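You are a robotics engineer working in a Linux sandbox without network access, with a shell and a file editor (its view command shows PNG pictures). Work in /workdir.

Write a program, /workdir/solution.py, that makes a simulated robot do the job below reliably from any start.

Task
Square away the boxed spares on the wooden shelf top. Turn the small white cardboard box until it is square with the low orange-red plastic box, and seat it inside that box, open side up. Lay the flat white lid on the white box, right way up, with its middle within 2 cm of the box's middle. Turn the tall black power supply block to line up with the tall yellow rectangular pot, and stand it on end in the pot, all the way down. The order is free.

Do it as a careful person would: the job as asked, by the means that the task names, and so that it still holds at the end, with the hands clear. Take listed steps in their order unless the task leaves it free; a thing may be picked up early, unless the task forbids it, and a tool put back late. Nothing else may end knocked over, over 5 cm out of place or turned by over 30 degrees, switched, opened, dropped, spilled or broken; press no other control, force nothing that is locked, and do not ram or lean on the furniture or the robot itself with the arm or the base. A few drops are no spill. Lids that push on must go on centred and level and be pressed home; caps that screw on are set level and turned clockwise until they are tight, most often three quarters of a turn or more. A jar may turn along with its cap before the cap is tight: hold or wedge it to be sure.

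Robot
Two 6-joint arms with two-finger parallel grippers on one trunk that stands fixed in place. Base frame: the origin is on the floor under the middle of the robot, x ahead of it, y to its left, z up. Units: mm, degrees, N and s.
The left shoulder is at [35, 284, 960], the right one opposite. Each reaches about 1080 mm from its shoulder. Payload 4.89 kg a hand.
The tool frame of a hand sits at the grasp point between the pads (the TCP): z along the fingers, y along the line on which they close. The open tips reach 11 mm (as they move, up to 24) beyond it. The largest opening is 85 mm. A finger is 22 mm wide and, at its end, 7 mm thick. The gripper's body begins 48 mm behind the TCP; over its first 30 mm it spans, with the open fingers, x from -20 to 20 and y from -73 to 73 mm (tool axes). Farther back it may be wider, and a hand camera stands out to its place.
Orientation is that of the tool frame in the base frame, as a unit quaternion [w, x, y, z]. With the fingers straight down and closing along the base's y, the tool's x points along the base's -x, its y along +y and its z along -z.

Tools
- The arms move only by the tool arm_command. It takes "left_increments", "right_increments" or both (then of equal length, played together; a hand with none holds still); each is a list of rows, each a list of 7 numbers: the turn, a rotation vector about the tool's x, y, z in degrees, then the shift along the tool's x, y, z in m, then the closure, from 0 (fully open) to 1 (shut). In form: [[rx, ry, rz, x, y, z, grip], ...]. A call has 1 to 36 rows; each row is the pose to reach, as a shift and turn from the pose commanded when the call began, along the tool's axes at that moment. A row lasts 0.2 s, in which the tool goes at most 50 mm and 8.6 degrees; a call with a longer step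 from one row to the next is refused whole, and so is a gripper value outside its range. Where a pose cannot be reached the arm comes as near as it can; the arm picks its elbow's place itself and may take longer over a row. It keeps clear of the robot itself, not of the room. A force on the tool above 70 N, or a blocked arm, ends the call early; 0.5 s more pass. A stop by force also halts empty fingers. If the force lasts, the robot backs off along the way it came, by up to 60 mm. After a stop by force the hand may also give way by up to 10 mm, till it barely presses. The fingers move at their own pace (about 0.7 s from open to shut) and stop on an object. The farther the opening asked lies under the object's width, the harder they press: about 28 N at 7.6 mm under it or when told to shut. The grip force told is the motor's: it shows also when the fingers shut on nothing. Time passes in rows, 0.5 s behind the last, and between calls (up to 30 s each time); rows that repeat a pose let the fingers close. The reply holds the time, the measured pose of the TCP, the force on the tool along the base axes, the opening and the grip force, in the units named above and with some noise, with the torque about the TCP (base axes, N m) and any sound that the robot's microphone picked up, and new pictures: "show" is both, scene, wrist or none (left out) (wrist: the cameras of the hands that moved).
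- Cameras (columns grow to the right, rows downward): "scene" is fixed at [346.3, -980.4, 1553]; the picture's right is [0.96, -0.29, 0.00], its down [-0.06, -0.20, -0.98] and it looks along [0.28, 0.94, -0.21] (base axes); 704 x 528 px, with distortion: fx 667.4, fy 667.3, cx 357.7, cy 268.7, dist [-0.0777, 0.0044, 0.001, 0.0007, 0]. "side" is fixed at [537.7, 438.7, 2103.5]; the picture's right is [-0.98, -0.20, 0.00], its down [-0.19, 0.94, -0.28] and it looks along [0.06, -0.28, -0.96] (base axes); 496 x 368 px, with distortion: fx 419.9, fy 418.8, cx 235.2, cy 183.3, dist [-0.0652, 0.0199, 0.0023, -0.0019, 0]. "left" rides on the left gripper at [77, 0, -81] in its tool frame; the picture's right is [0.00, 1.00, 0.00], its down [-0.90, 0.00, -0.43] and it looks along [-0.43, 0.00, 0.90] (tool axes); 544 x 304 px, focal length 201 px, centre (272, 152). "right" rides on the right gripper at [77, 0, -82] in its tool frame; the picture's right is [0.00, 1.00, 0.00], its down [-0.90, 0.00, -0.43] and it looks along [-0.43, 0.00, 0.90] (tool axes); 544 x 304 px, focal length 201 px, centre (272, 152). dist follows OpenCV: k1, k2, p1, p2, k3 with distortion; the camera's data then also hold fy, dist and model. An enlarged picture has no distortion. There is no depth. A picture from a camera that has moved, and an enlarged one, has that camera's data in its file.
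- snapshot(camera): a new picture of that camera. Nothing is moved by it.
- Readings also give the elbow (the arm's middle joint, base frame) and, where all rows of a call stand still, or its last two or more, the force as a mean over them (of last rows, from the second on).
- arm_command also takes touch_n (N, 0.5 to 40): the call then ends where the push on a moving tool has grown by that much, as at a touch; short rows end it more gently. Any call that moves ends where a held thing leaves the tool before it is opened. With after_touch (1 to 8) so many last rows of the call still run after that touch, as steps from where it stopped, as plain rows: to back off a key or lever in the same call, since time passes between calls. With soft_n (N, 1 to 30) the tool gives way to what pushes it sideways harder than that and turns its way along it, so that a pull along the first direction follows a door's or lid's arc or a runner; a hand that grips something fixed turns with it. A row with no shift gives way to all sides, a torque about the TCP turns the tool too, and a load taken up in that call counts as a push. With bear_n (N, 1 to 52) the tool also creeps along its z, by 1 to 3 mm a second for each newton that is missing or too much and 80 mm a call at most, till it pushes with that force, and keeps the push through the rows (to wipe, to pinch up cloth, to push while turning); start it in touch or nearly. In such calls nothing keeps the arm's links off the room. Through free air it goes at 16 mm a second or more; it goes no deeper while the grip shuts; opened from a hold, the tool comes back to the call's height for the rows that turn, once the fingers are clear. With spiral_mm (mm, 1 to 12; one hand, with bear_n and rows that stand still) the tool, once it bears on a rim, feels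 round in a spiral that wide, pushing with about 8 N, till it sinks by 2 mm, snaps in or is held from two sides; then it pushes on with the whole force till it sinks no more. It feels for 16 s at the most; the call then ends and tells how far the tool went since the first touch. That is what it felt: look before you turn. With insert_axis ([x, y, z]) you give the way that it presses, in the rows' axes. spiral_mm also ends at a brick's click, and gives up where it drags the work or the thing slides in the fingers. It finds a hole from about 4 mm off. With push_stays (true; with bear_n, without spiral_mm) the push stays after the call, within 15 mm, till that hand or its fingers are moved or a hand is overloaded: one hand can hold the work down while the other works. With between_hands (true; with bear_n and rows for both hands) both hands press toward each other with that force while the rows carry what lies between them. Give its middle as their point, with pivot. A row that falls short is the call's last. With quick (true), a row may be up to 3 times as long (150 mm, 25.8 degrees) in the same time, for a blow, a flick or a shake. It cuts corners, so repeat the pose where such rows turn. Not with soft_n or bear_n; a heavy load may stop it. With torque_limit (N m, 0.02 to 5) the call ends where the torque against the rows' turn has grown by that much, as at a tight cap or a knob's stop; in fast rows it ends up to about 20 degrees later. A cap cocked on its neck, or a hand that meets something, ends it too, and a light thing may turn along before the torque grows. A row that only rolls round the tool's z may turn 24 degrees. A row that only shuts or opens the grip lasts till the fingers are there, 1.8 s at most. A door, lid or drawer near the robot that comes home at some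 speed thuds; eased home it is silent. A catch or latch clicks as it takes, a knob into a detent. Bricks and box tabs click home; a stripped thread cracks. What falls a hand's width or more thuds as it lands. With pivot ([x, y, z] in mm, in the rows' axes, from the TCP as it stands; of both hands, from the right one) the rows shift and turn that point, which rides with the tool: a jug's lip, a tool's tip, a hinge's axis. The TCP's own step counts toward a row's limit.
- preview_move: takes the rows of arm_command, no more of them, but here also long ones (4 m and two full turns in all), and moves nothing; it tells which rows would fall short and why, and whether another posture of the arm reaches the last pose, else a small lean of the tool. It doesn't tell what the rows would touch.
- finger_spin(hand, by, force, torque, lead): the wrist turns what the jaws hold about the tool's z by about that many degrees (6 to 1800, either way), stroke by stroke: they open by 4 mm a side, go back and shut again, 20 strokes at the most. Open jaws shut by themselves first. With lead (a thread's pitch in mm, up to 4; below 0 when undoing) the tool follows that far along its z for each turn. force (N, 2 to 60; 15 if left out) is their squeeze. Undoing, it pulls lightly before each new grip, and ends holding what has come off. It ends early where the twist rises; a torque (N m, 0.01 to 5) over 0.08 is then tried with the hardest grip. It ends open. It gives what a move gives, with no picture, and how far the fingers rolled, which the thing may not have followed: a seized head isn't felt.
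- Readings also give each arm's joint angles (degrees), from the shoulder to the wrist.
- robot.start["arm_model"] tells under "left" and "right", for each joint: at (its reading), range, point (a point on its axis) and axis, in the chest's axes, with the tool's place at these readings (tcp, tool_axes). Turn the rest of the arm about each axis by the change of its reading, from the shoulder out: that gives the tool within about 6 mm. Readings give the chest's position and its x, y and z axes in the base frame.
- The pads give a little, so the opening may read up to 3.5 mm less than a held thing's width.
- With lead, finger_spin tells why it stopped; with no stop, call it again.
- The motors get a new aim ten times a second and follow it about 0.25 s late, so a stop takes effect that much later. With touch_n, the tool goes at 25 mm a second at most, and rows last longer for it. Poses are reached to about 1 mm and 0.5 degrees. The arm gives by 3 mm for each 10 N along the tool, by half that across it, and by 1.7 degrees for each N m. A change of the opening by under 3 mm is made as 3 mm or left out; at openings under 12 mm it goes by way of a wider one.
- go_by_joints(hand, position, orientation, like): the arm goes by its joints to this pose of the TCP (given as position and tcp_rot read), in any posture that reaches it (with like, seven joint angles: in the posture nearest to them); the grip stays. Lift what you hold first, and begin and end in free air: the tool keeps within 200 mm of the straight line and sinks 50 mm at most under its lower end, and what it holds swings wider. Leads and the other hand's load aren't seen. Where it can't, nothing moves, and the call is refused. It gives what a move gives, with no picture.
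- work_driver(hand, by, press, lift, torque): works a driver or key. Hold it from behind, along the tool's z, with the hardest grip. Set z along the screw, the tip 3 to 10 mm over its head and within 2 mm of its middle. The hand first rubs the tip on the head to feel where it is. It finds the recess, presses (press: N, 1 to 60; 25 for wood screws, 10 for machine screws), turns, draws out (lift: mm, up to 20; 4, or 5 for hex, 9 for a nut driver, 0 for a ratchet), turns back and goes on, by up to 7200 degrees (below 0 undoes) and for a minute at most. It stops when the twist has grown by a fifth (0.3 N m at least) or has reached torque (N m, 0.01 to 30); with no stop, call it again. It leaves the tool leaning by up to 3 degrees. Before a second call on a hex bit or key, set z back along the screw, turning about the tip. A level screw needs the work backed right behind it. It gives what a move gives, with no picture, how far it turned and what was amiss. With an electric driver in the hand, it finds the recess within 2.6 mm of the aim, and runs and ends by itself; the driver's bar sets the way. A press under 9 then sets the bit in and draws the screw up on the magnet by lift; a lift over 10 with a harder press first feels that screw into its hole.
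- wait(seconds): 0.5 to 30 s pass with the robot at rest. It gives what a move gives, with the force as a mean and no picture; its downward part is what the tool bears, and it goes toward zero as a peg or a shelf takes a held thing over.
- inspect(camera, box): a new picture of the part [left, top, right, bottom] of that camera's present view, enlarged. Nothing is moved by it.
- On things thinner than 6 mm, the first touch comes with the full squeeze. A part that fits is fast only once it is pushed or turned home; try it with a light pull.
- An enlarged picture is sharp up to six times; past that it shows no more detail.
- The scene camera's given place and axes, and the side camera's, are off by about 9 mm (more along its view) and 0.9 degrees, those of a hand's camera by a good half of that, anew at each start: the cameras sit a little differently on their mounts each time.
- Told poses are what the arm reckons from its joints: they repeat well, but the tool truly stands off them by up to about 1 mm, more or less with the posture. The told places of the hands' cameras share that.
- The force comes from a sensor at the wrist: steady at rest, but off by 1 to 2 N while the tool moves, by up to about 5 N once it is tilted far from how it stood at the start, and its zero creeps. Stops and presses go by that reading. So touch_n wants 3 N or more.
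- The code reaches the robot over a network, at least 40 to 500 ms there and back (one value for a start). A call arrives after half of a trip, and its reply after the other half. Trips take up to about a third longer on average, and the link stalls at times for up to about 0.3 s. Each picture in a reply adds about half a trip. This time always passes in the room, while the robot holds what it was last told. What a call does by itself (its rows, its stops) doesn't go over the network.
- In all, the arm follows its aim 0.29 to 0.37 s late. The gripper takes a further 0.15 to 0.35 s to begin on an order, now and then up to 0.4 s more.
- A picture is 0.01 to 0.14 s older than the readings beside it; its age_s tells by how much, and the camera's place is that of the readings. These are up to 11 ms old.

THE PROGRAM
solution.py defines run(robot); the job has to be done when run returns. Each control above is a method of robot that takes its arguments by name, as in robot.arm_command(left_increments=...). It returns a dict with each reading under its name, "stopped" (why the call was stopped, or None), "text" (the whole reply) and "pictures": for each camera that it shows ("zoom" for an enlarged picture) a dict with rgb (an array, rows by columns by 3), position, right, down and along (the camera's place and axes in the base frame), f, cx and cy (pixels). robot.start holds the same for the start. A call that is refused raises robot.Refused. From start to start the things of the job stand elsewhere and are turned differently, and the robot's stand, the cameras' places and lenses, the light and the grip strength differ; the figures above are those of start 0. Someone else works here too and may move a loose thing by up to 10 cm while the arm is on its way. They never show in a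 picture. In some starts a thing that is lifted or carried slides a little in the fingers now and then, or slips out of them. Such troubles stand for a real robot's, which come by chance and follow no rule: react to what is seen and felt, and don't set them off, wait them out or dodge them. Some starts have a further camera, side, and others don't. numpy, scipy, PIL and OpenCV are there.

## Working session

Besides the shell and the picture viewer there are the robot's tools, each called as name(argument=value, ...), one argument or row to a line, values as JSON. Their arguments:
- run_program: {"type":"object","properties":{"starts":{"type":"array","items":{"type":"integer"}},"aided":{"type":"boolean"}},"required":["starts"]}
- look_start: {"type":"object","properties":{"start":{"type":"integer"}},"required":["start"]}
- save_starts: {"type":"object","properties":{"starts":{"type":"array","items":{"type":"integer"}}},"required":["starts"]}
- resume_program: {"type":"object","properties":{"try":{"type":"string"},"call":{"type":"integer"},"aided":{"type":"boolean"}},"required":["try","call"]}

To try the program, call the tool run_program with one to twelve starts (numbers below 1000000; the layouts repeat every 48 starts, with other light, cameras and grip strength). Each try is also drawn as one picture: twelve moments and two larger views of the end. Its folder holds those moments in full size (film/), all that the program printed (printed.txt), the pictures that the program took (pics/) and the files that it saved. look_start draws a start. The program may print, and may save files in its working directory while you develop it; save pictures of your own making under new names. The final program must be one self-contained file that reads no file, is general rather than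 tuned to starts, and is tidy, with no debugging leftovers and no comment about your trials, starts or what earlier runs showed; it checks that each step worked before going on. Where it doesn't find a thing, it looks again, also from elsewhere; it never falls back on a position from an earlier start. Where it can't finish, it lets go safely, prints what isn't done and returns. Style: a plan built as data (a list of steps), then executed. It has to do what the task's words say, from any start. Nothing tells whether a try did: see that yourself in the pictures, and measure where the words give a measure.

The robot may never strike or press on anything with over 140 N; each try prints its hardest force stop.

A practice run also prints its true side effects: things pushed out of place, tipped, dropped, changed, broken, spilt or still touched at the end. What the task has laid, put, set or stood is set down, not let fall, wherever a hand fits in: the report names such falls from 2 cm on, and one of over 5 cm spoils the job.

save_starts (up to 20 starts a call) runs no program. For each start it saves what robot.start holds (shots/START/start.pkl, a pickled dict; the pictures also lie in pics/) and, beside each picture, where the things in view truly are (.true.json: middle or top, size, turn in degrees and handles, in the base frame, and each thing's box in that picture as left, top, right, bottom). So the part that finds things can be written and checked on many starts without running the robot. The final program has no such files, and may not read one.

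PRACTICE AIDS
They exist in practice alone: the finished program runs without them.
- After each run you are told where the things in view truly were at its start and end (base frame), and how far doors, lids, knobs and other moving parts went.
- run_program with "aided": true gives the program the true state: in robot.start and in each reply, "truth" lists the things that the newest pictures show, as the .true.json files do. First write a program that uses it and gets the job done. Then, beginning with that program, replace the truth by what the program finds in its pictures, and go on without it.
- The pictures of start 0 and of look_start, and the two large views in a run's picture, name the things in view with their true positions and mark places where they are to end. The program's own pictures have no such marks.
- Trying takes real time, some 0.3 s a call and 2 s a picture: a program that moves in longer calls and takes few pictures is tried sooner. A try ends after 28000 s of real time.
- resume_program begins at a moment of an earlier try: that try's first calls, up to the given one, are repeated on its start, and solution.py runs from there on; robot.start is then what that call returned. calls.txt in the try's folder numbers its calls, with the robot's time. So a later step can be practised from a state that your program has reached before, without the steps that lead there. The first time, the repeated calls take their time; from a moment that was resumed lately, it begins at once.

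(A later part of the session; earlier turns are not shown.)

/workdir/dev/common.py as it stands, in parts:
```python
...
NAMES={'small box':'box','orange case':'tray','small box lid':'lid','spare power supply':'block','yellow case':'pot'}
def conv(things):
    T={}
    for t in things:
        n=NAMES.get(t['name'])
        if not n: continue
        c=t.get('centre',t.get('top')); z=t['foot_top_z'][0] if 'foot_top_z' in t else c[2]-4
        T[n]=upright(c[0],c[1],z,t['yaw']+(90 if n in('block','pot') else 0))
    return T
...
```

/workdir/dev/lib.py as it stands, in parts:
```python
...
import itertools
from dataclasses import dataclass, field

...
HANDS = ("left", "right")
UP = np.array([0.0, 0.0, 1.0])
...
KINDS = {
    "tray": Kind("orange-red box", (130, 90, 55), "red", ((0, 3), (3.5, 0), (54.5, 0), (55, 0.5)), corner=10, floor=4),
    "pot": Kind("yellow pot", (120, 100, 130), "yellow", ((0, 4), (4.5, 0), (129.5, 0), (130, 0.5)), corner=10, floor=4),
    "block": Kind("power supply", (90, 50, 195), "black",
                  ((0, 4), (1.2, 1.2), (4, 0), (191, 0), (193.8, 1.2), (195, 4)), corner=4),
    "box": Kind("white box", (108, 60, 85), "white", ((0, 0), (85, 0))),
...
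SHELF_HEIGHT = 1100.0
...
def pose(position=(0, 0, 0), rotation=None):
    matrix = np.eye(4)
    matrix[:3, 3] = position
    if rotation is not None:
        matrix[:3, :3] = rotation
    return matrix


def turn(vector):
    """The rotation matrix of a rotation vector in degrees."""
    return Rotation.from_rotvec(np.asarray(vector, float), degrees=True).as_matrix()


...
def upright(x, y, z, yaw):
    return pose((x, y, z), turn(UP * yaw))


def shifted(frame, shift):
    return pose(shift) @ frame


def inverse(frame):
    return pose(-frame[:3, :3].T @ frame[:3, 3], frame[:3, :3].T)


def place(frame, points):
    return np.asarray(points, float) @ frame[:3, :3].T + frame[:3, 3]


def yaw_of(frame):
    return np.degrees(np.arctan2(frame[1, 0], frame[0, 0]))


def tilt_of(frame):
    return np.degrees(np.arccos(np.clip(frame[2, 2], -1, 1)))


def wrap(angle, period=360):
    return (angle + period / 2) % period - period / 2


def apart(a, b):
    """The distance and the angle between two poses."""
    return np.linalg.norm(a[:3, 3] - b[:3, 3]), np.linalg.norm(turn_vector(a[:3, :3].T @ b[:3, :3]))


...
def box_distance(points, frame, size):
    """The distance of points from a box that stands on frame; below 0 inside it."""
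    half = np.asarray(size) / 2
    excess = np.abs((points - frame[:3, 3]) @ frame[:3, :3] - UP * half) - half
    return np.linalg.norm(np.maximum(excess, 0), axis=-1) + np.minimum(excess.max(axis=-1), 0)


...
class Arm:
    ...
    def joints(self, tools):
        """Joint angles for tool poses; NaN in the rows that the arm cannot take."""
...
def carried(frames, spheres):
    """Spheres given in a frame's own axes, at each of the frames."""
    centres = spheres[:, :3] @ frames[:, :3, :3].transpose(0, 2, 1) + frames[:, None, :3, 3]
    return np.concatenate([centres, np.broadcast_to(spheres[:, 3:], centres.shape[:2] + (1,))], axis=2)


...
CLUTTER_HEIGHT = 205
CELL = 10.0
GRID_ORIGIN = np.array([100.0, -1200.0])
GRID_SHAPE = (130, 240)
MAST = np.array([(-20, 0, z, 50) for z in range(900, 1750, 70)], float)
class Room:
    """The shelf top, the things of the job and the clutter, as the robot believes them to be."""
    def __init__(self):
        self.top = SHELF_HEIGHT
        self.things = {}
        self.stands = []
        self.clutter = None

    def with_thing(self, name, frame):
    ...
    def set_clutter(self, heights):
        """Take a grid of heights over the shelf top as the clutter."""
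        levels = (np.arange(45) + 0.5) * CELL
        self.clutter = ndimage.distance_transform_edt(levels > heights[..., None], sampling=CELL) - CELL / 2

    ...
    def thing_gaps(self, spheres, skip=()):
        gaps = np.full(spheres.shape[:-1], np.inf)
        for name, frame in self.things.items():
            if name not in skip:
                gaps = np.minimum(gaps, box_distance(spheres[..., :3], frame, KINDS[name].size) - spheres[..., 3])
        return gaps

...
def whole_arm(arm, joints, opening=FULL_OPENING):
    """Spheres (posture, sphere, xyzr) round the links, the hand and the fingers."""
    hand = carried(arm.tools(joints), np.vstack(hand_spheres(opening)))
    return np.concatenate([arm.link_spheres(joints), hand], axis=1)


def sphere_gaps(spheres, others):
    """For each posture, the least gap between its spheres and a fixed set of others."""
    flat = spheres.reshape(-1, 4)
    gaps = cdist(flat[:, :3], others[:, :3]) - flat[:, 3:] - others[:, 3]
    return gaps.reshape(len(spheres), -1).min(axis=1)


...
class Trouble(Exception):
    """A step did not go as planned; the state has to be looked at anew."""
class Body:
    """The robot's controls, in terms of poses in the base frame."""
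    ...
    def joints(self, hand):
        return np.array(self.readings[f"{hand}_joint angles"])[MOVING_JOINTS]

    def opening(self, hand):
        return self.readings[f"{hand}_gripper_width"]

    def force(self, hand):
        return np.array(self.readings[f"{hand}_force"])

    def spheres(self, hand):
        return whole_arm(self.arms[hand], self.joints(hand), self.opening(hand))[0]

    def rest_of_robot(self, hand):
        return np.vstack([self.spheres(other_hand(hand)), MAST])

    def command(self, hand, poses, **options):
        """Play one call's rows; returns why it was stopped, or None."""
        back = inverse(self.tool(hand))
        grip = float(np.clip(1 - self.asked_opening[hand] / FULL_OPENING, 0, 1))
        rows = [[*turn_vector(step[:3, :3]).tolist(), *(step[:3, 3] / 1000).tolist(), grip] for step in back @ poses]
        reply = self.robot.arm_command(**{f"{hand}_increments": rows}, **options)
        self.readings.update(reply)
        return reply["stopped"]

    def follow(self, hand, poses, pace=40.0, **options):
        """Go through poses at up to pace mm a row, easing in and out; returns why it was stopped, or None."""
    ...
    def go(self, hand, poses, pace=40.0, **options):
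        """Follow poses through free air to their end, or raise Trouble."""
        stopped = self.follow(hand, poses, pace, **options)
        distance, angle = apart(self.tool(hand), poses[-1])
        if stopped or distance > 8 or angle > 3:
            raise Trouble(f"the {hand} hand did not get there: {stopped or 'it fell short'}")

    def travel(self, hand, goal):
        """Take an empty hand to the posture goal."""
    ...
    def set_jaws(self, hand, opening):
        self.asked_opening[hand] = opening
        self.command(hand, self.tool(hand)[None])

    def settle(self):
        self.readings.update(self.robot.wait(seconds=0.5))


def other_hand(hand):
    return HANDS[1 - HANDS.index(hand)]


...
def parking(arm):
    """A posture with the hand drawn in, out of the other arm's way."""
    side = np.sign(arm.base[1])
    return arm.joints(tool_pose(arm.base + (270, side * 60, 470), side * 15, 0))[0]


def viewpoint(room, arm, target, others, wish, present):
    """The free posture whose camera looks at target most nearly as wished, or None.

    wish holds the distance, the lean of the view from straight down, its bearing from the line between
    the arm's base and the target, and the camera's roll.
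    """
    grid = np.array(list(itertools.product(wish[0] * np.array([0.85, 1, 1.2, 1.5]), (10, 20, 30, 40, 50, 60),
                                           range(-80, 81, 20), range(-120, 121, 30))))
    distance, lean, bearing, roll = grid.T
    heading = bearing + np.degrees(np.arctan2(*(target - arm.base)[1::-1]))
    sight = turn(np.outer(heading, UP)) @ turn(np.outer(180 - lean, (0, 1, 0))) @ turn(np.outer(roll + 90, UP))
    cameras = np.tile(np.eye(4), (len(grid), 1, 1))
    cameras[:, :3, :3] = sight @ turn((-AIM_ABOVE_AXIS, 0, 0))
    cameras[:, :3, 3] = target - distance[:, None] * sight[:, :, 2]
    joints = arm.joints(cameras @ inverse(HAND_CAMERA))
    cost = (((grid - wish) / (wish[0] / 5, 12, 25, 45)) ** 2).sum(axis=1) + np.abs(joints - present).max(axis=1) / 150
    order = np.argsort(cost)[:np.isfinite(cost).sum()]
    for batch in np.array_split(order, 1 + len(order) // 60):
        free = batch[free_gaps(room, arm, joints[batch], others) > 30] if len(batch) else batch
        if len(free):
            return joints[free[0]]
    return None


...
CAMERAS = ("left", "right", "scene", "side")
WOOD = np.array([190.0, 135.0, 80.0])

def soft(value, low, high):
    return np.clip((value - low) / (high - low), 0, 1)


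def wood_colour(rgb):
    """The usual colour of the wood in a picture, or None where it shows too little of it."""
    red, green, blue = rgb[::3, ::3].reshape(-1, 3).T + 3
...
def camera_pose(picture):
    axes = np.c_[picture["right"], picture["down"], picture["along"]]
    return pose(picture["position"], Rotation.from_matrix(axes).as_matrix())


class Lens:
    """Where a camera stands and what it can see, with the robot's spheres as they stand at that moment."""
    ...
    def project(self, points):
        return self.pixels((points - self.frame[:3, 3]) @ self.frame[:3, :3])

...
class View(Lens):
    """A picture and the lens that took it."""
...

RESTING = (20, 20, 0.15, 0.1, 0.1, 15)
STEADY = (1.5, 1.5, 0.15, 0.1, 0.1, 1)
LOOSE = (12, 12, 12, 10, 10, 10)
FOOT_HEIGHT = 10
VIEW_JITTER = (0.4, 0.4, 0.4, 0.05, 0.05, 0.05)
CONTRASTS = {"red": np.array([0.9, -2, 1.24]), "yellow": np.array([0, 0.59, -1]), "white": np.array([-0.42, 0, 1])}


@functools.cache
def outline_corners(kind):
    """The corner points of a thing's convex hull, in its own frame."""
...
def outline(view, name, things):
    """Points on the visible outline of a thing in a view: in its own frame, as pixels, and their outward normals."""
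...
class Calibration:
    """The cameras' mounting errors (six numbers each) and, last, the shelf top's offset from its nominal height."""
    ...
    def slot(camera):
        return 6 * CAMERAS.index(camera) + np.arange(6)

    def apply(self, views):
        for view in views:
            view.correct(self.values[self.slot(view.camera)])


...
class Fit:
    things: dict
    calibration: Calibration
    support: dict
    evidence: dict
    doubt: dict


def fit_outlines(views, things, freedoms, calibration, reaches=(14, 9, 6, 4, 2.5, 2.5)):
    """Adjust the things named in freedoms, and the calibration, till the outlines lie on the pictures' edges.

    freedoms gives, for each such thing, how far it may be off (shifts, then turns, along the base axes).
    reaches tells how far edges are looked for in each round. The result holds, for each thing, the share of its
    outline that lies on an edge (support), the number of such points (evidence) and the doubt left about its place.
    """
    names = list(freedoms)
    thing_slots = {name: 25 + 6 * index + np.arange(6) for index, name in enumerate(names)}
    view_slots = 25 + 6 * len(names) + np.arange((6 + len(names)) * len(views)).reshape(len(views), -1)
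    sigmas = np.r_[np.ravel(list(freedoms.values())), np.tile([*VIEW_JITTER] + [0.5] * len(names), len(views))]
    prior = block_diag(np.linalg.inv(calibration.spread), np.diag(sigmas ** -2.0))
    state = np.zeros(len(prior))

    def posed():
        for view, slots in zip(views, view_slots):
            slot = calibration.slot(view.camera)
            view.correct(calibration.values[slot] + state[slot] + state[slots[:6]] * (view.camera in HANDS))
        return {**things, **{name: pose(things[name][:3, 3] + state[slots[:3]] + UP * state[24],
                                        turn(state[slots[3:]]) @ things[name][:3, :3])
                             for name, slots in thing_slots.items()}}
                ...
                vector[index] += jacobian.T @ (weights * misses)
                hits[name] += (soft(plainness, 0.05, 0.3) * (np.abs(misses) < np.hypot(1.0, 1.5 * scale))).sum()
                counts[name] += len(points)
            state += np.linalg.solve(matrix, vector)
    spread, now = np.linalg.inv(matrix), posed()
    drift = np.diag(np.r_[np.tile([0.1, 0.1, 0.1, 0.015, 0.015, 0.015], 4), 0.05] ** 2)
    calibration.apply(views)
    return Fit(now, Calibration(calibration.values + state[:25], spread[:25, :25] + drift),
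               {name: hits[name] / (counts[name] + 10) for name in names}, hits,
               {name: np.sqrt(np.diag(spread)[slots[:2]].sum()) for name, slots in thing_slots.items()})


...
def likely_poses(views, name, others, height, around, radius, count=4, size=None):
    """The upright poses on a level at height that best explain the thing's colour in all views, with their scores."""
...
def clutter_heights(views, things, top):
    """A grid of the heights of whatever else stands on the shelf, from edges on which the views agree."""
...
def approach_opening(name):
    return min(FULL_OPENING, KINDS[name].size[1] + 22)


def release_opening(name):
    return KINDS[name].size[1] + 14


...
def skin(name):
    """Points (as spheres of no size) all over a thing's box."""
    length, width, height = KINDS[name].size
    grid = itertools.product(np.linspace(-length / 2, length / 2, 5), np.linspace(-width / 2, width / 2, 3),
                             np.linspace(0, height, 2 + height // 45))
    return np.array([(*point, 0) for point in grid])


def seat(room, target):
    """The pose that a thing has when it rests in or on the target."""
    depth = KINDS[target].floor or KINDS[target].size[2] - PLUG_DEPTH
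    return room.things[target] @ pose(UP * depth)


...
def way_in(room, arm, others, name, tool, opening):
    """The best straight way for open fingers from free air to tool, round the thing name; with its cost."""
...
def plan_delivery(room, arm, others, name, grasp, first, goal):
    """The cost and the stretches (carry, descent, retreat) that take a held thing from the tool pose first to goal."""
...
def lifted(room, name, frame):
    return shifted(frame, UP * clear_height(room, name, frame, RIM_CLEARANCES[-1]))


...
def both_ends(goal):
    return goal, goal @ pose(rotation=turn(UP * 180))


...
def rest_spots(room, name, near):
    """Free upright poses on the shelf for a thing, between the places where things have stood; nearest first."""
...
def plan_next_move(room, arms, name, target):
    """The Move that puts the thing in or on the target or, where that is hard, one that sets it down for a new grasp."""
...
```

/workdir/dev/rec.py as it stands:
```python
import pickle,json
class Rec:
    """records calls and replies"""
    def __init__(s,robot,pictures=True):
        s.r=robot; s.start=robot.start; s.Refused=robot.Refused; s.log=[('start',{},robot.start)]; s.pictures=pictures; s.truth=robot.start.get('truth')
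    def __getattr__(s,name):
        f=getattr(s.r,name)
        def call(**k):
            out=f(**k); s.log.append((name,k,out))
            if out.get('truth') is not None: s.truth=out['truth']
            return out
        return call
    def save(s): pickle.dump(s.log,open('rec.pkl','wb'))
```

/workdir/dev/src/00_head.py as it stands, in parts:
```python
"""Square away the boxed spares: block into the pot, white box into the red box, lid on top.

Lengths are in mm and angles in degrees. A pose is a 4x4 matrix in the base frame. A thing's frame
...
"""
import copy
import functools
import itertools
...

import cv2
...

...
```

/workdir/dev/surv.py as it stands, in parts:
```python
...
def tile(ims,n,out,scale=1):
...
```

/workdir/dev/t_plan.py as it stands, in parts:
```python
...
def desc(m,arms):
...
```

```bash
cd /workdir/dev && python - <<'E'
s=open('src/55_fit.py').read()
s=s.replace('''RESTING = (20, 20, 0.15, 0.1, 0.1, 15)
STEADY = (1.5, 1.5, 0.15, 0.1, 0.1, 1)
LOOSE = (12, 12, 12, 10, 10, 10)
FOOT_HEIGHT = 10
VIEW_JITTER = (0.4, 0.4, 0.4, 0.05, 0.05, 0.05)
''','''RESTING = np.diag([20, 20, 0.15, 0.1, 0.1, 15]) ** 2
STEADY = np.diag([2, 2, 0.15, 0.1, 0.1, 1.5]) ** 2
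KNOWN = np.diag([0.8, 0.8, 0.15, 0.1, 0.1, 0.4]) ** 2
LOOSE = np.diag([12, 12, 10, 10, 10, 10]) ** 2
NEAR_REACHES = (8, 5, 3.5, 2.5, 2.5)
FAR_REACHES = (14, 9, 6, 4, 2.5, 2.5)
FOOT_HEIGHT = 10
VIEW_JITTER = (0.5, 0.5, 0.5, 0.05, 0.05, 0.05)
''')
s=s.replace('''@functools.cache
def outline_corners''','''def pinched(tool, frame):
    """The freedom of a thing at frame that can slide and swing between the pads."""
    effect = block_diag(tool[:3, :3], tool[:3, :3])
    effect[:3, 3:] = np.radians(np.cross(tool[:3, :3].T, frame[:3, 3] - tool[:3, 3])).T
    return effect @ np.diag([6, 0.6, 6, 0.4, 5, 0.4]) ** 2 @ effect.T


@functools.cache
def outline_corners''')
s=s.replace("reaches=(14, 9, 6, 4, 2.5, 2.5)):","reaches=FAR_REACHES):")
s=s.replace("how far it may be off (shifts, then turns, along the base axes).","the covariance of its pose (shifts, then turns, along the base axes).")
s=s.replace('''    sigmas = np.r_[np.ravel(list(freedoms.values())), np.tile([*VIEW_JITTER] + [0.5] * len(names), len(views))]
    prior = block_diag(np.linalg.inv(calibration.spread), np.diag(sigmas ** -2.0))
''','''    sigmas = np.tile([*VIEW_JITTER] + [0.5] * len(names), len(views))
    prior = block_diag(*map(np.linalg.inv, (calibration.spread, *freedoms.values())), np.diag(sigmas ** -2.0))
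''')
s=s.replace("reshape(len(views), -1)","reshape(-1, 6 + len(names))")
s=s.replace("    evidence: dict\n","    in_view: dict\n")
s=s.replace("{name: hits[name] / (counts[name] + 10) for name in names}, hits,","{name: hits[name] / (counts[name] + 10) for name in names}, counts,")
s=s.replace("the share of its\n    outline that lies on an edge (support), the number of such points (evidence) and the doubt left about its place.","the share of its\n    outline that lies on an edge (support), the number of outline points in view and the doubt left about its place.")
open('src/55_fit.py','w').write(s)

s=open('src/45_views.py').read()
s=s.replace("def viewpoint(room, arm, target, others, wish, present):","def viewpoint(room, arm, target, others, wish, present, screens=MAST):")
s=s.replace("and the camera's roll.\n","and the camera's roll. The view is to pass the spheres in screens.\n")
s=s.replace("""    order = np.argsort(cost)""","""    sight_lines = target - np.linspace(100, distance, 9).T[..., None] * sight[:, None, :, 2]
    sight_lines = np.dstack([sight_lines, np.zeros(sight_lines.shape[:2])])
    cost += 8 * soft(np.minimum(sphere_gaps(sight_lines, screens), room.thing_gaps(sight_lines).min(axis=1)), 35, 0)
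    order = np.argsort(cost)""")
s=s.replace("(10, 20, 30, 40, 50, 60)","range(10, 71, 10)")
open('src/45_views.py','w').write(s)

s=open('src/50_view.py').read()
s=s.replace('''def soft(value, low, high):
    return np.clip((value - low) / (high - low), 0, 1)


''','')
open('src/50_view.py','w').write(s)
s=open('src/10_geom.py').read()
s+='''def soft(value, low, high):
    """0 at low, 1 at high and in proportion between them."""
    return np.clip((value - low) / (high - low), 0, 1)


'''
open('src/10_geom.py','w').write(s)

s=open('src/40_motion.py').read()
s=s.replace('''        reply = self.robot.arm_command(**{f"{hand}_increments": rows}, **options)
''','''        try:
            reply = self.robot.arm_command(**{f"{hand}_increments": rows}, **options)
        except self.robot.Refused as refusal:
            raise Trouble(f"a move of the {hand} hand was refused: {refusal}") from refusal
''')
s=s.replace('''    def settle(self):
        self.readings.update(self.robot.wait(seconds=0.5))
''','''    def park(self, hand):
        self.travel(hand, parking(self.arms[hand]))

    def wait(self, seconds=0.5):
        self.readings.update(self.robot.wait(seconds=seconds))
''')
s=s.replace('''    def force(self, hand):
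        return np.array(self.readings[f"{hand}_force"])

''','')
open('src/40_motion.py','w').write(s)

s=open('src/30_room.py').read()
s=s.replace("        self.stands = []\n","        self.stands = []\n        self.lost = set()\n")
s=s.replace('''                gaps = np.minimum(gaps, box_distance(spheres[..., :3], frame, KINDS[name].size) - spheres[..., 3])
''','''                size = np.add(KINDS[name].size, LOST_MARGINS if name in self.lost else 0)
                gaps = np.minimum(gaps, box_distance(spheres[..., :3], frame, size) - spheres[..., 3])
''')
s=s.replace("CELL = 10.0\n","LOST_MARGINS = (200, 200, 10)\nCELL = 10.0\n")
open('src/30_room.py','w').write(s)
E
cat > src/70_eyes.py <<'E'
# ---------------------------------------------------------------- looking

SURVEY_WISHES = ((500, 40, 50, -20), (470, 30, 10, -70), (450, 35, -30, -80))
CLOSER_WISHES = ((340, 35, 30, -30), (340, 20, -20, -60), (320, 50, 0, 0), (420, 30, 60, -30))
WATCH_WISH = (370, 55, 30, -20)
SWEEP_BEARINGS = (0, -45, 45)
SURE_SUPPORT = 0.62
SURE_DOUBT = 2.5
LEAST_IN_VIEW = 40
CLOSE_UP_MARGIN = 22


def mirrored(wish, hand):
    """A viewpoint wish, given for the left hand, as it holds for either hand."""
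    return np.array(wish) * ((1, 1, 1, 1) if hand == "left" else (1, 1, -1, -1))


def middle(name, frame):
    return place(frame, UP * KINDS[name].size[2] / 2)


class Eyes:
    """Takes pictures and keeps the room's things up to date."""

    def __init__(self, body):
        self.body, self.room = body, body.room
        self.first_pictures = body.robot.start["pictures"]
        self.cameras = [camera for camera in CAMERAS if camera in self.first_pictures]
        self.mounts = {hand: inverse(body.tool(hand)) @ camera_pose(self.first_pictures[hand]) for hand in HANDS}
        self.woods = dict.fromkeys(CAMERAS, WOOD)
        self.calibration = Calibration()

    def robot_spheres(self):
        return np.vstack([self.body.spheres(hand) for hand in HANDS])

    def view(self, camera, picture):
        view = View(camera, picture, self.robot_spheres(), self.woods[camera])
        self.woods[camera] = view.wood
        self.calibration.apply([view])
        return view

    def snapshot(self, camera):
        return self.view(camera, self.body.robot.snapshot(camera=camera)["pictures"][camera])

    def close_ups(self, names, cameras=None):
        """From each camera that sees the things, enlarged pictures of them: one for all that lie close together."""
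        views, things = [], self.room.things
        for camera in cameras or self.cameras:
            told = self.body.tool(camera) @ self.mounts[camera] if camera in HANDS else None
            lens = Lens(camera, self.first_pictures[camera], self.robot_spheres(), told)
            self.calibration.apply([lens])
            boxes = []
            for name in names:
                if len(outline(lens, name, things)[0]) >= 10:
                    pixels = lens.project(place(things[name], outline_corners(KINDS[name])))
                    margin = CLOSE_UP_MARGIN * lens.focal / np.linalg.norm(middle(name, things[name]) - lens.frame[:3, 3])
                    boxes = joined(boxes, np.clip([pixels.min(0) - margin, pixels.max(0) + margin], 0, lens.shape), lens.shape)
            for box in boxes:
                if (np.ptp(box, axis=0) / lens.shape).max() > 0.85:
                    views.append(self.snapshot(camera))
                else:
                    reply = self.body.robot.inspect(camera=camera, box=box.round().astype(int).ravel().tolist())
                    views.append(self.view(camera, reply["pictures"]["zoom"]))
        return views

    def aim(self, hand, point, wish, others=None, screens=MAST):
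        """Take an empty hand to where its camera looks at the point; False where it cannot get there."""
        body = self.body
        rest = body.rest_of_robot(hand)
        posture = viewpoint(self.room, body.arms[hand], point, rest if others is None else np.vstack([rest, others]),
                            mirrored(wish, hand), body.joints(hand), screens)
        if posture is None:
            return False
        try:
            body.travel(hand, posture)
        except Trouble as trouble:
            print(trouble)
            return False
        return True

    def adopt(self, fit):
        self.room.things.update(fit.things)
        self.calibration = fit.calibration
        self.room.top = SHELF_HEIGHT + fit.calibration.values[24]

    def survey(self):
        """Find all things of the job and map what else stands near them."""
        room, views = self.room, []
        start_views = [self.view(camera, self.first_pictures[camera]) for camera in self.cameras]
        fixed_views = [view for view in start_views if view.camera not in HANDS]
        for hand in HANDS:
            self.body.park(hand)
        guesses = [frame[:3, 3] for _, frame in likely_poses(start_views, "tray", {}, room.top, (600, 0), 800, count=1)]
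        for point in guesses + [turn(UP * bearing) @ (720, 0, room.top) for bearing in SWEEP_BEARINGS]:
            for hand in HANDS:
                views += [self.snapshot(hand) for wish in SURVEY_WISHES if self.aim(hand, point + UP * 50, wish)]
                self.body.park(hand)
            if self.search("tray", views, point, 500) > SURE_SUPPORT:
                break
        else:
            raise Trouble(f"cannot find the {KINDS['tray'].name}")
        centre = room.things["tray"][:3, 3]
        supports = {name: self.search(name, views, centre, 550) for name in ("pot", "box", "lid")}
        sure = ["tray", *(name for name, support in supports.items() if support > SURE_SUPPORT)]
        fixed_views = [view for view in fixed_views if self.align_camera(view, views, sure)]
        self.cameras = [*HANDS, *(view.camera for view in fixed_views)]
        self.search("block", views + fixed_views, centre, 550)

        close_ups = []
        for names, wishes in ((("lid", "box"), CLOSER_WISHES[:2]), (("block", "pot"), CLOSER_WISHES[:2])):
            names = [name for name in names if name in room.things]
            point = np.mean([middle(name, room.things[name]) for name in names] or [centre], axis=0)
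            for hand in HANDS:
                for wish in wishes:
                    if self.aim(hand, point, wish):
                        views.append(self.snapshot(hand))
                        close_ups += self.close_ups(names + ["tray"] * (wish is wishes[0]), [hand])
                self.body.park(hand)
        for name in KINDS:
            self.search(name, views + fixed_views, centre, 550)
        fit = fit_outlines(views + close_ups + fixed_views, room.things, dict.fromkeys(room.things, RESTING), Calibration(
            self.calibration.values, Calibration().spread))
        self.adopt(fit)
        for name in KINDS:
            if fit.support.get(name, 0) < SURE_SUPPORT:
                self.locate(name)
        self.calibration.apply(views)
        room.set_clutter(clutter_heights(views, room.things, room.top))
        room.stands = [frame[:2, 3] for frame in room.things.values()]

    def align_camera(self, view, hand_views, names):
        """Find a fixed camera's mounting error from the things that the hands' cameras have measured."""
        things = {name: self.room.things[name] for name in names}
        things = fit_outlines(hand_views, things, dict.fromkeys(names, RESTING), self.calibration).things
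        fit = fit_outlines([view], things, dict.fromkeys(names, KNOWN), self.calibration, (45, 35, 25, 16, *NEAR_REACHES))
        aligned = sum(support > 0.5 for support in fit.support.values()) >= 2
        if aligned:
            self.calibration.values[Calibration.slot(view.camera)] = fit.calibration.values[Calibration.slot(view.camera)]
            self.calibration.apply([view])
        return aligned

    def search(self, name, views, around, radius):
        """Put the thing where the views show it best, on the shelf or on another thing; returns its support."""
        room = self.room
        others = {other: frame for other, frame in room.things.items() if other != name}
        starts = likely_poses(views, name, others, room.top, around, radius)
        if room.stands and name == "lid":
            for other in ("tray", "box", "pot"):
                rim = others[other][2, 3] + KINDS[other].size[2]
                starts += likely_poses(views, name, others, rim, others[other][:3, 3], 60, count=1)
        best = 0, 0, None
        for score, start in starts:
            for freedom in (RESTING, LOOSE) if room.stands else (RESTING,):
                fit = fit_outlines(views, {**others, name: start}, {name: freedom}, self.calibration)
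                merit = fit.support[name] + 0.5 * score - 0.08 * (freedom is LOOSE)
                if merit > best[0] and not overlaps(name, fit.things[name], others):
                    best = merit, fit.support[name], fit.things[name]
        if best[2] is not None:
            room.things[name] = best[2]
        return best[1]

    def freedom(self, name, resting):
        """A thing that stands level on the shelf or on a box's floor keeps its height; any other may lie anyhow."""
        frame = self.room.things[name]
        return resting if tilt_of(frame) < 0.5 and frame[2, 3] < self.room.top + 6 else LOOSE

    def confirm(self, names, resting=STEADY, doubt=SURE_DOUBT):
        """Look at things from where the cameras now are and refine their poses; False unless all are seen as believed."""
        if not all(name in self.room.things for name in names):
            return False
        fit = fit_outlines(self.close_ups(names), self.room.things, {name: self.freedom(name, resting) for name in names},
                           self.calibration, NEAR_REACHES)
        sure = all(fit.support[name] > SURE_SUPPORT and fit.doubt[name] < doubt for name in names)
        if sure:
            self.adopt(fit)
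        return sure

    def locate(self, name):
        """Make sure where a thing is, searching from more and more places if it is not where it was."""
        room, views = self.room, []
        if name not in room.lost and self.confirm([name], RESTING):
            return
        last_seen = room.things.get(name, room.things["tray"]).copy()
        for attempt, wish in enumerate(2 * CLOSER_WISHES):
            room.lost.add(name)
            point = middle(name, room.things[name]) if name in room.things and attempt % 2 else last_seen[:3, 3]
            for hand in HANDS:
                self.aim(hand, point, np.add(wish, (25 * attempt, 0, 0, 0)), screens=self.body.rest_of_robot(hand))
            room.lost.discard(name)
            if attempt == 0 and self.confirm([name], RESTING):
                return
            views = [view for view in views if view.camera in HANDS][-4:] + list(map(self.snapshot, self.cameras))
            self.search(name, views, last_seen[:3, 3], 200 + 60 * attempt)
            if self.confirm([name], RESTING):
                return
        room.lost.add(name)
        raise Trouble(f"cannot find the {KINDS[name].name}")

    def follow_held(self, hand, name, in_hand, target):
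        """Measure a held thing, and the target along with it.

        Returns the tool's pose in the thing's frame, and whether the target may still be where it was.
        """
        room, tool = self.room, self.body.tool(hand)
        expected = room.things[name] = tool @ inverse(in_hand)
        views = self.close_ups([name, *[target] * bool(target)])
        best = None
        for sink, swing in ((0, 0), (10, 0), (20, 0), (8, 8), (8, -8), (8, 16), (8, -16)):
            start = shifted(tool @ pose(rotation=turn((0, swing, 0))) @ inverse(in_hand), -sink * UP)
            freedoms = {name: pinched(tool, start), **({target: STEADY} if target else {})}
            fit = fit_outlines(views, {**room.things, name: start}, freedoms, self.calibration, NEAR_REACHES)
            if best is None or fit.support[name] > best.support[name] + 0.04:
                best = fit
            if best.support[name] > 0.8:
                break
        target_seen = not target or best.support[target] > 0.45
        if best.support[name] > 0.5 and target_seen:
            self.adopt(best)
        else:
            room.things[name] = best.things[name] if best.support[name] > 0.5 else expected
        return inverse(room.things[name]) @ tool, target_seen or best.in_view[target] < LEAST_IN_VIEW


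def joined(boxes, box, shape):
    """The picture boxes with one more, merged into the last where that costs little enlargement."""
    if boxes:
        both = np.array([np.minimum(boxes[-1][0], box[0]), np.maximum(boxes[-1][1], box[1])])
        last, new, merged = ((np.ptp(each, axis=0) / shape).max() for each in (boxes[-1], box, both))
        if merged < max(1.5 * max(last, new), 0.2):
            return boxes[:-1] + [both]
    return boxes + [box]


def overlaps(name, frame, others):
    """Whether a thing at frame would lie within a thing that cannot hold it."""
    hosts = {"block": ("pot", "tray"), "box": ("tray", "lid"), "lid": ("tray", "pot", "box"), "tray": ("box", "lid"),
             "pot": ("block",)}[name]
    return any(box_distance(middle(name, frame), other_frame, KINDS[other].size) < 5
               for other, other_frame in others.items() if other not in hosts or other_frame[2, 3] == frame[2, 3])


E
cat > src/80_job.py <<'E'
# ---------------------------------------------------------------- the job

@dataclass(frozen=True)
class Step:
    """Put thing in or on target, square with it. slack is how far it may end off its seat: along, across, up, tilt."""
    text: str
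    thing: str
    target: str
    slack: tuple
    after: str | None = None


PLAN = [
    Step("stand the power supply in the yellow pot", "block", "pot", slack=(14, 24, 5, 4)),
    Step("seat the white box in the orange-red box", "box", "tray", slack=(10, 14, 5, 4)),
    Step("lay the lid on the white box", "lid", "box", slack=(8, 8, 10, 10), after="box"),
]
YAW_SLACK = 6
ROUNDS = 3
ATTEMPTS = 6
SQUEEZES = {"block": 9, "box": 5, "lid": 5}
AIM_TOLERANCES = {"block": 2.5, "box": 1.5, "lid": 0.5}
SHORTEST_LEG = 40


class Job:
    """Carries out the steps of the plan."""

    def __init__(self, robot):
        self.room = Room()
        self.body = Body(robot, self.room)
        self.eyes = Eyes(self.body)
        self.move = None
        self.fallen = set()

    def is_done(self, step):
        """Look at the step's things and tell whether they stand as they should."""
        if not self.eyes.confirm([step.target, step.thing], RESTING):
            self.eyes.locate(step.target)
            self.eyes.locate(step.thing)
        off = inverse(seat(self.room, step.target)) @ self.room.things[step.thing]
        return (np.abs([*off[:3, 3], tilt_of(off)]) < step.slack).all() and abs(wrap(yaw_of(off), 180)) < YAW_SLACK

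    def perform(self, step):
        """Work at a step till it is seen to be done; False where it cannot be done for now."""
        for _ in range(ATTEMPTS):
            try:
                done = self.is_done(step)
                if done and step.thing not in self.fallen:
                    return True
                self.move = plan_next_move(self.room, self.body.arms, step.thing, step.target)
                if self.move is None:
                    return done
                self.approach()
                self.grip()
                self.carry()
                self.lower()
                self.release()
            except Trouble as trouble:
                print(f"{step.text}: {trouble}")
                self.let_go()
        return False

    def post_watch(self):
        """Put the idle hand where its camera sees the move, clear of the working arm."""
        move, idle = self.move, other_hand(self.move.hand)
        arm = self.body.arms[move.hand]
        tools = np.vstack([move.approach[[0, -1]], move.carry[::3], move.descent[[0, -1]], move.retreat[-1:]])
        swept = whole_arm(arm, arm.joints(tools))
        point = place(move.goal, UP * KINDS[move.name].size[2] * 0.7)
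        self.eyes.aim(idle, point, WATCH_WISH, swept.reshape(-1, 4) + (0, 0, 0, 15), np.vstack(swept[-3:-1]))

    def approach(self):
        """Bring the open fingers round the thing, making sure on the way that it is still there."""
        move, body, room = self.move, self.body, self.room
        planned = room.things[move.name]
        body.park(other_hand(move.hand))
        body.asked_opening[move.hand] = approach_opening(move.name)
        body.travel(move.hand, body.arms[move.hand].joints(move.approach[0])[0])
        self.post_watch()
        for stretch in (move.approach, move.approach[-1:]):
            if not self.eyes.confirm([move.name]) or apart(planned, room.things[move.name])[0] > 8:
                raise Trouble(f"the {KINDS[move.name].name} is not seen where it was")
            body.go(move.hand, room.things[move.name] @ inverse(planned) @ stretch, pace=6, touch_n=7)

    def holds(self):
        return self.body.opening(self.move.hand) > self.body.asked_opening[self.move.hand] + 2

    def grip(self):
        move, body = self.move, self.body
        width = KINDS[move.name].size[1]
        body.set_jaws(move.hand, width - SQUEEZES[move.name])
        body.wait()
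        if not self.holds() or body.opening(move.hand) > width + 6:
            body.set_jaws(move.hand, approach_opening(move.name))
            raise Trouble(f"the grip on the {KINDS[move.name].name} is not right")
        self.fallen.add(move.name)
        frame = self.room.things[move.name]
        rise = (lifted(self.room, move.name, frame) - frame)[:3, 3]
        body.go(move.hand, [shifted(body.tool(move.hand), rise)], pace=10)

    def review(self):
        """Look at the held thing and its target, and fit the rest of the move to what is seen."""
        move, room, name = self.move, self.room, self.move.name
        if not self.holds():
            raise Trouble(f"the {KINDS[name].name} has slipped out")
        in_hand, target_stays = self.eyes.follow_held(move.hand, name, move.grasp.tool, move.target)
        if not target_stays:
            self.eyes.search(move.target, list(map(self.eyes.snapshot, self.eyes.cameras)), move.goal[:3, 3], 160)
        goal = move.goal
        if move.target:
            goal = min(both_ends(seat(room, move.target)), key=lambda end: apart(end, move.goal)[1])
        grasp = replace(move.grasp, tool=in_hand)
        descent, retreat = (goal @ inverse(move.goal) @ tools @ inverse(move.grasp.tool) @ in_hand
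                            for tools in (move.descent, move.retreat))
        distance, angle = apart(descent[0], move.descent[0])
        self.move = replace(move, grasp=grasp, goal=goal, descent=descent, retreat=retreat)
        if distance > 5 or angle > 4:
            self.replan([goal], move.target)

    def replan(self, goals, target):
        """Plan anew how to take the held thing to the first of the goals that can be reached."""
        move, body = self.move, self.body
        for parked in (False, True):
            if parked:
                body.park(other_hand(move.hand))
            for goal in goals:
                _, stretches = plan_delivery(self.room, body.arms[move.hand], body.rest_of_robot(move.hand), move.name,
                                             move.grasp, body.tool(move.hand), goal)
                if stretches:
                    carry, descent, retreat = stretches
                    self.move = replace(move, target=target, goal=goal, carry=carry, descent=descent, retreat=retreat)
                    return
        raise Trouble(f"no way to put the {KINDS[move.name].name} down as it is held")

    def carry(self):
        """Take the held thing over its goal, in short legs wherever a slide could make it hit something."""
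        for _ in range(40):
            self.review()
            move = self.move
            if not len(move.carry):
                return
            load = carried(move.carry @ inverse(move.grasp.tool), skin(move.name)) - (0, 0, 25, 0)
            tight = self.room.thing_gaps(load, [move.name]).min(axis=1) < 8
            travelled = np.linalg.norm(load[..., :2] - load[0, :, :2], axis=-1).max(axis=1)
            count = max(np.append(tight, True).argmax(), np.append(travelled > SHORTEST_LEG - 15, True).argmax(), 1)
            self.move = replace(move, carry=move.carry[count:])
            self.body.go(move.hand, move.carry[:count], pace=20)
        raise Trouble("the way does not come to an end")

    def lower(self):
        """Line the held thing up over its goal and lower it till it rests there."""
        body, hand, name = self.body, self.move.hand, self.move.name
        for _ in range(3):
            for _ in range(4):
                distance, angle = apart(body.tool(hand), self.move.descent[0])
                if max(distance, angle) < AIM_TOLERANCES[name]:
                    break
                body.go(hand, self.move.descent[:1], pace=10)
                self.carry()
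            descent = self.move.descent
            body.follow(hand, [*descent, shifted(descent[-1], -5 * UP)], pace=4, touch_n=5)
            if not self.holds():
                raise Trouble(f"the {KINDS[name].name} has slipped out")
            in_hand = self.move.grasp.tool
            if (body.tool(hand) - descent[-1])[2, 3] > 3:
                in_hand = self.eyes.follow_held(hand, name, in_hand, self.move.target)[0]
            self.room.things[name] = body.tool(hand) @ inverse(in_hand)
            if (self.room.things[name] - self.move.goal)[2, 3] < 6:
                return
            body.go(hand, descent[:1], pace=10)
            self.carry()
        raise Trouble(f"the {KINDS[name].name} does not go all the way down")

    def release(self):
        move, body = self.move, self.body
        body.set_jaws(move.hand, release_opening(move.name))
        body.wait()
        self.fallen.discard(move.name)
        self.room.things[move.name] = move.goal
        offset = (body.tool(move.hand) - move.retreat[0])[:3, 3]
        body.go(move.hand, [shifted(tool, offset) for tool in move.retreat[1:]], pace=10)
        self.move = None

    def let_go(self):
        """Set down whatever is held, and draw the hand back."""
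        if self.move is None:
            return
        body, room, hand, name = self.body, self.room, self.move.hand, self.move.name
        body.wait()
        if name in self.fallen and self.holds():
            try:
                self.replan(rest_spots(room, name, room.things[name])[:40], None)
                self.carry()
                self.lower()
                self.release()
                return
            except Trouble as trouble:
                print(trouble)
            if self.holds():
                body.follow(hand, [shifted(body.tool(hand), -250 * UP)], pace=4, touch_n=5)
        if name in self.fallen:
            below = (body.tool(hand) @ inverse(self.move.grasp.tool))
            room.things[name] = upright(*below[:2, 3], room.top, yaw_of(below))
        self.move = None
        body.set_jaws(hand, approach_opening(name))
        way = way_in(room, body.arms[hand], body.rest_of_robot(hand), name, body.tool(hand), approach_opening(name))[1]
        body.follow(hand, [body.tool(hand) @ pose((0, 0, -50))] if way is None else way[::-1], pace=6, touch_n=10)
        body.wait(2)

    def withdraw(self):
        for hand in HANDS:
            try:
                self.body.park(hand)
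            except Trouble as trouble:
                print(trouble)


def run(robot):
    job, done = Job(robot), set()
    try:
        job.eyes.survey()
        for _ in range(ROUNDS):
            for step in PLAN:
                if step.thing not in done and (step.after is None or step.after in done) and job.perform(step):
                    done.add(step.thing)
            done = {step.thing for step in PLAN if step.thing in done and job.is_done(step)}
            if len(done) == len(PLAN):
                break
    except Trouble as trouble:
        print(trouble)
    job.withdraw()
    for step in PLAN:
        if step.thing not in done:
            print(f"Not done: {step.text}.")
E
sed -i 's/from dataclasses import dataclass, field/from dataclasses import dataclass, field, replace/' src/00_head.py
./build.sh
cat > dbg.py <<'E'
"""debug harness: logs fits against the truth, records all calls"""
import sys,pickle,time,traceback
import lib
from common import *
from rec import Rec
def install(robot):
    R=Rec(robot); log=open('log.txt','w'); T={}; RAW={}
    def P(*a): print(*a,file=log,flush=True)
    def upd():
        if R.truth:
            T.update(conv(R.truth)); RAW.update({NAMES[t['name']]:t for t in R.truth if t['name'] in NAMES})
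    og=Rec.__getattr__
    class R2(Rec):
        def __getattr__(s,name):
            f=og(s,name)
            def call(**k):
                o=f(**k); upd()
                if o.get('stopped'): P(f'     #{len(s.log)-1} stop',o['stopped'][:75])
                return o
            return call
    R.__class__=R2; upd()
    def e(n,F):
        if n not in RAW: return ''
        t=RAW[n]; c=np.array(t['centre']) if 'centre' in t else np.array(t['top'])+UP*(KINDS[n].size[2]/2-4)
        d=middle(n,F)-c
        return f"({d[0]:.1f} {d[1]:.1f} {d[2]:.1f} y{wrap(yaw_of(F)-yaw_of(T[n]),180):.1f} t{tilt_of(F):.1f}/{t.get('tilt',0)})"
    last=[None,None]
    of=lib.fit_outlines
    def fit(views,things,freedoms,*a):
        f=of(views,things,freedoms,*a); last[:]=f,views; return f
    lib.fit_outlines=fit
    def fs():
        f,v=last
        return ''.join(x.camera[0] if x.camera!='side' else 'd' for x in v)+' '+' '.join(f"{n} s{f.support[n]:.2f}/{f.in_view[n]} d{f.doubt[n]:.1f}{e(n,f.things[n])}" for n in f.support)
    def wrapm(cls,name,after):
        o=getattr(cls,name)
        def w(s,*a,**k):
            try: r=o(s,*a,**k)
            except Trouble as t: P(f'#{len(R.log)-1} {name} TROUBLE',str(t)[:150]); raise
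            m=after(s,r,*a)
            if m is not None: P(f'#{len(R.log)-1} {name}',m)
            return r
        setattr(cls,name,w)
    wrapm(lib.Eyes,'confirm',lambda s,r,*a:f'{r} '+fs())
    wrapm(lib.Eyes,'adopt',lambda s,r,f:None if s.room.stands else fs())
    wrapm(lib.Eyes,'follow_held',lambda s,r,h,n,g,t:f'{r[1]} '+fs()+' -> '+e(n,s.room.things[n])+' slid %.1f %.1f'%apart(r[0],g))
    wrapm(lib.Eyes,'search',lambda s,r,n,*a:f'{n} {r:.2f} '+(e(n,s.room.things[n]) if n in s.room.things else 'none'))
    wrapm(lib.Eyes,'align_camera',lambda s,r,v,*a:f'{r} '+fs())
    wrapm(lib.Eyes,'aim',lambda s,r,*a:None if r else 'failed')
    def sv(s,r):
        pickle.dump((s.room.things,s.room.clutter,s.room.top,s.calibration),open('room.pkl','wb')); return f'top {s.room.top:.1f} t={s.body.readings["time_s"]}'
    wrapm(lib.Eyes,'survey',sv)
    wrapm(lib.Eyes,'locate',lambda s,r,n:None)
    from t_plan import desc
    def rel(s,st):
        if st.thing not in T or st.target not in T: return ''
        room=Room(); room.things=T; o=inverse(seat(room,st.target))@T[st.thing]; b=inverse(seat(s.room,st.target))@s.room.things[st.thing]
        return f"{st.thing} true {o[:3,3].round(1)} y{wrap(yaw_of(o),180):.0f} t{RAW[st.thing].get('tilt')} seen {b[:3,3].round(1)} t{tilt_of(b):.1f}"
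    wrapm(lib.Job,'is_done',lambda s,r,st:f'{r} '+rel(s,st))
    oa=lib.Job.approach
    def ap(s): P('MOVE',s.move.name,s.move.target,desc(s.move,s.body.arms)); return oa(s)
    lib.Job.approach=ap
    for n in ('approach','grip','carry','release','let_go'): wrapm(lib.Job,n,lambda s,r:None)
    wrapm(lib.Job,'lower',lambda s,r:f"{(s.body.tool(s.move.hand)-s.move.descent[-1])[:3,3].round(1)}")
    wrapm(lib.Job,'replan',lambda s,r,*a:desc(s.move,s.body.arms))
    return R,P
def run(robot):
    R,P=install(robot); t0=time.process_time()
    try: lib.run(R)
    except Exception: P(traceback.format_exc()); raise
    finally: P('cpu',round(time.process_time()-t0),'pics',sum(n in('snapshot','inspect') for n,_,_ in R.log)); R.save()
E
cat > ../solution.py <<'E'
import sys; sys.path.insert(0,'/workdir/dev')
from dbg import run
E
df -h /workdir | tail -1
```

```text
/dev/vda        252G  2.7G   79G   4% /
```

run_program(
  starts=[2,3],
  aided=true,
)

```text
start 2: the program ran to its end; ended at 386 s after 315 calls; force stops 0; side effects: none; picture: runs/009_start2/film.png
truly, at the start (base frame, mm): small box middle [689.0, 263.0, 1142.0], turned -39.0 degrees; orange case top [670.0, 38.0, 1104.0], turned 58.0 degrees; small box lid middle [666.0, 425.0, 1105.0], turned 15.0 degrees; spare power supply middle [769.0, -188.0, 1197.0], turned -156.0 degrees; yellow case top [849.0, -86.0, 1104.0], turned -71.0 degrees; plastic box middle [670.0, 38.0, 1127.0], turned 58.0 degrees
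truly, at the end (base frame, mm): small box middle [671.0, 37.0, 1146.0], turned 58.0 degrees; orange case top [670.0, 38.0, 1104.0], turned 58.0 degrees; small box lid middle [671.0, 37.0, 1186.0], turned 58.0 degrees; spare power supply middle [848.0, -85.0, 1201.0], turned -72.0 degrees; yellow case top [849.0, -86.0, 1104.0], turned -71.0 degrees
stand the power supply in the yellow pot: the right hand did not get there: it fell short

start 3: the program ran to its end; ended at 839 s after 892 calls; force stops 0; side effects: none; picture: runs/009_start3/film.png
truly, at the start (base frame, mm): small box middle [624.0, 118.0, 1142.0], turned 46.0 degrees; orange case top [734.0, 66.0, 1104.0], turned -41.0 degrees; small box lid middle [562.0, 357.0, 1105.0], turned 15.0 degrees; spare power supply middle [784.0, -70.0, 1197.0], turned -114.0 degrees; yellow case top [910.0, -3.0, 1104.0], turned -45.0 degrees
truly, at the end (base frame, mm): small box middle [733.0, 66.0, 1146.0], turned -41.0 degrees; orange case top [734.0, 67.0, 1104.0], turned -41.0 degrees; small box lid middle [734.0, 66.0, 1186.0], turned -42.0 degrees; spare power supply middle [784.0, -70.0, 1197.0], turned -114.0 degrees; yellow case top [910.0, -3.0, 1104.0], turned -45.0 degrees
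stand the power supply in the yellow pot: the power supply is not seen where it was
stand the power supply in the yellow pot: the power supply is not seen where it was
stand the power supply in the yellow pot: the power supply is not seen where it was
stand the power supply in the yellow pot: the power supply is not seen where it was
stand the power supply in the yellow pot: the power supply is not seen where it was
stand the power supply in the yellow pot: the power supply is not seen where it was
seat the white box in the orange-red box: the white box is not seen where it was
stand the power supply in the yellow pot: the power supply is not seen where it was
stand the power supply in the yellow pot: the power supply is not seen where it was
stand the power supply in the yellow pot: the power supply is not seen where it was
stand the power supply in the yellow pot: the power supply is not seen where it was
stand the power supply in the yellow pot: the power supply is not seen where it was
stand the power supply in the yellow pot: the power supply is not seen where it was
cannot find the white box
Not done: stand the power supply in the yellow pot.
```

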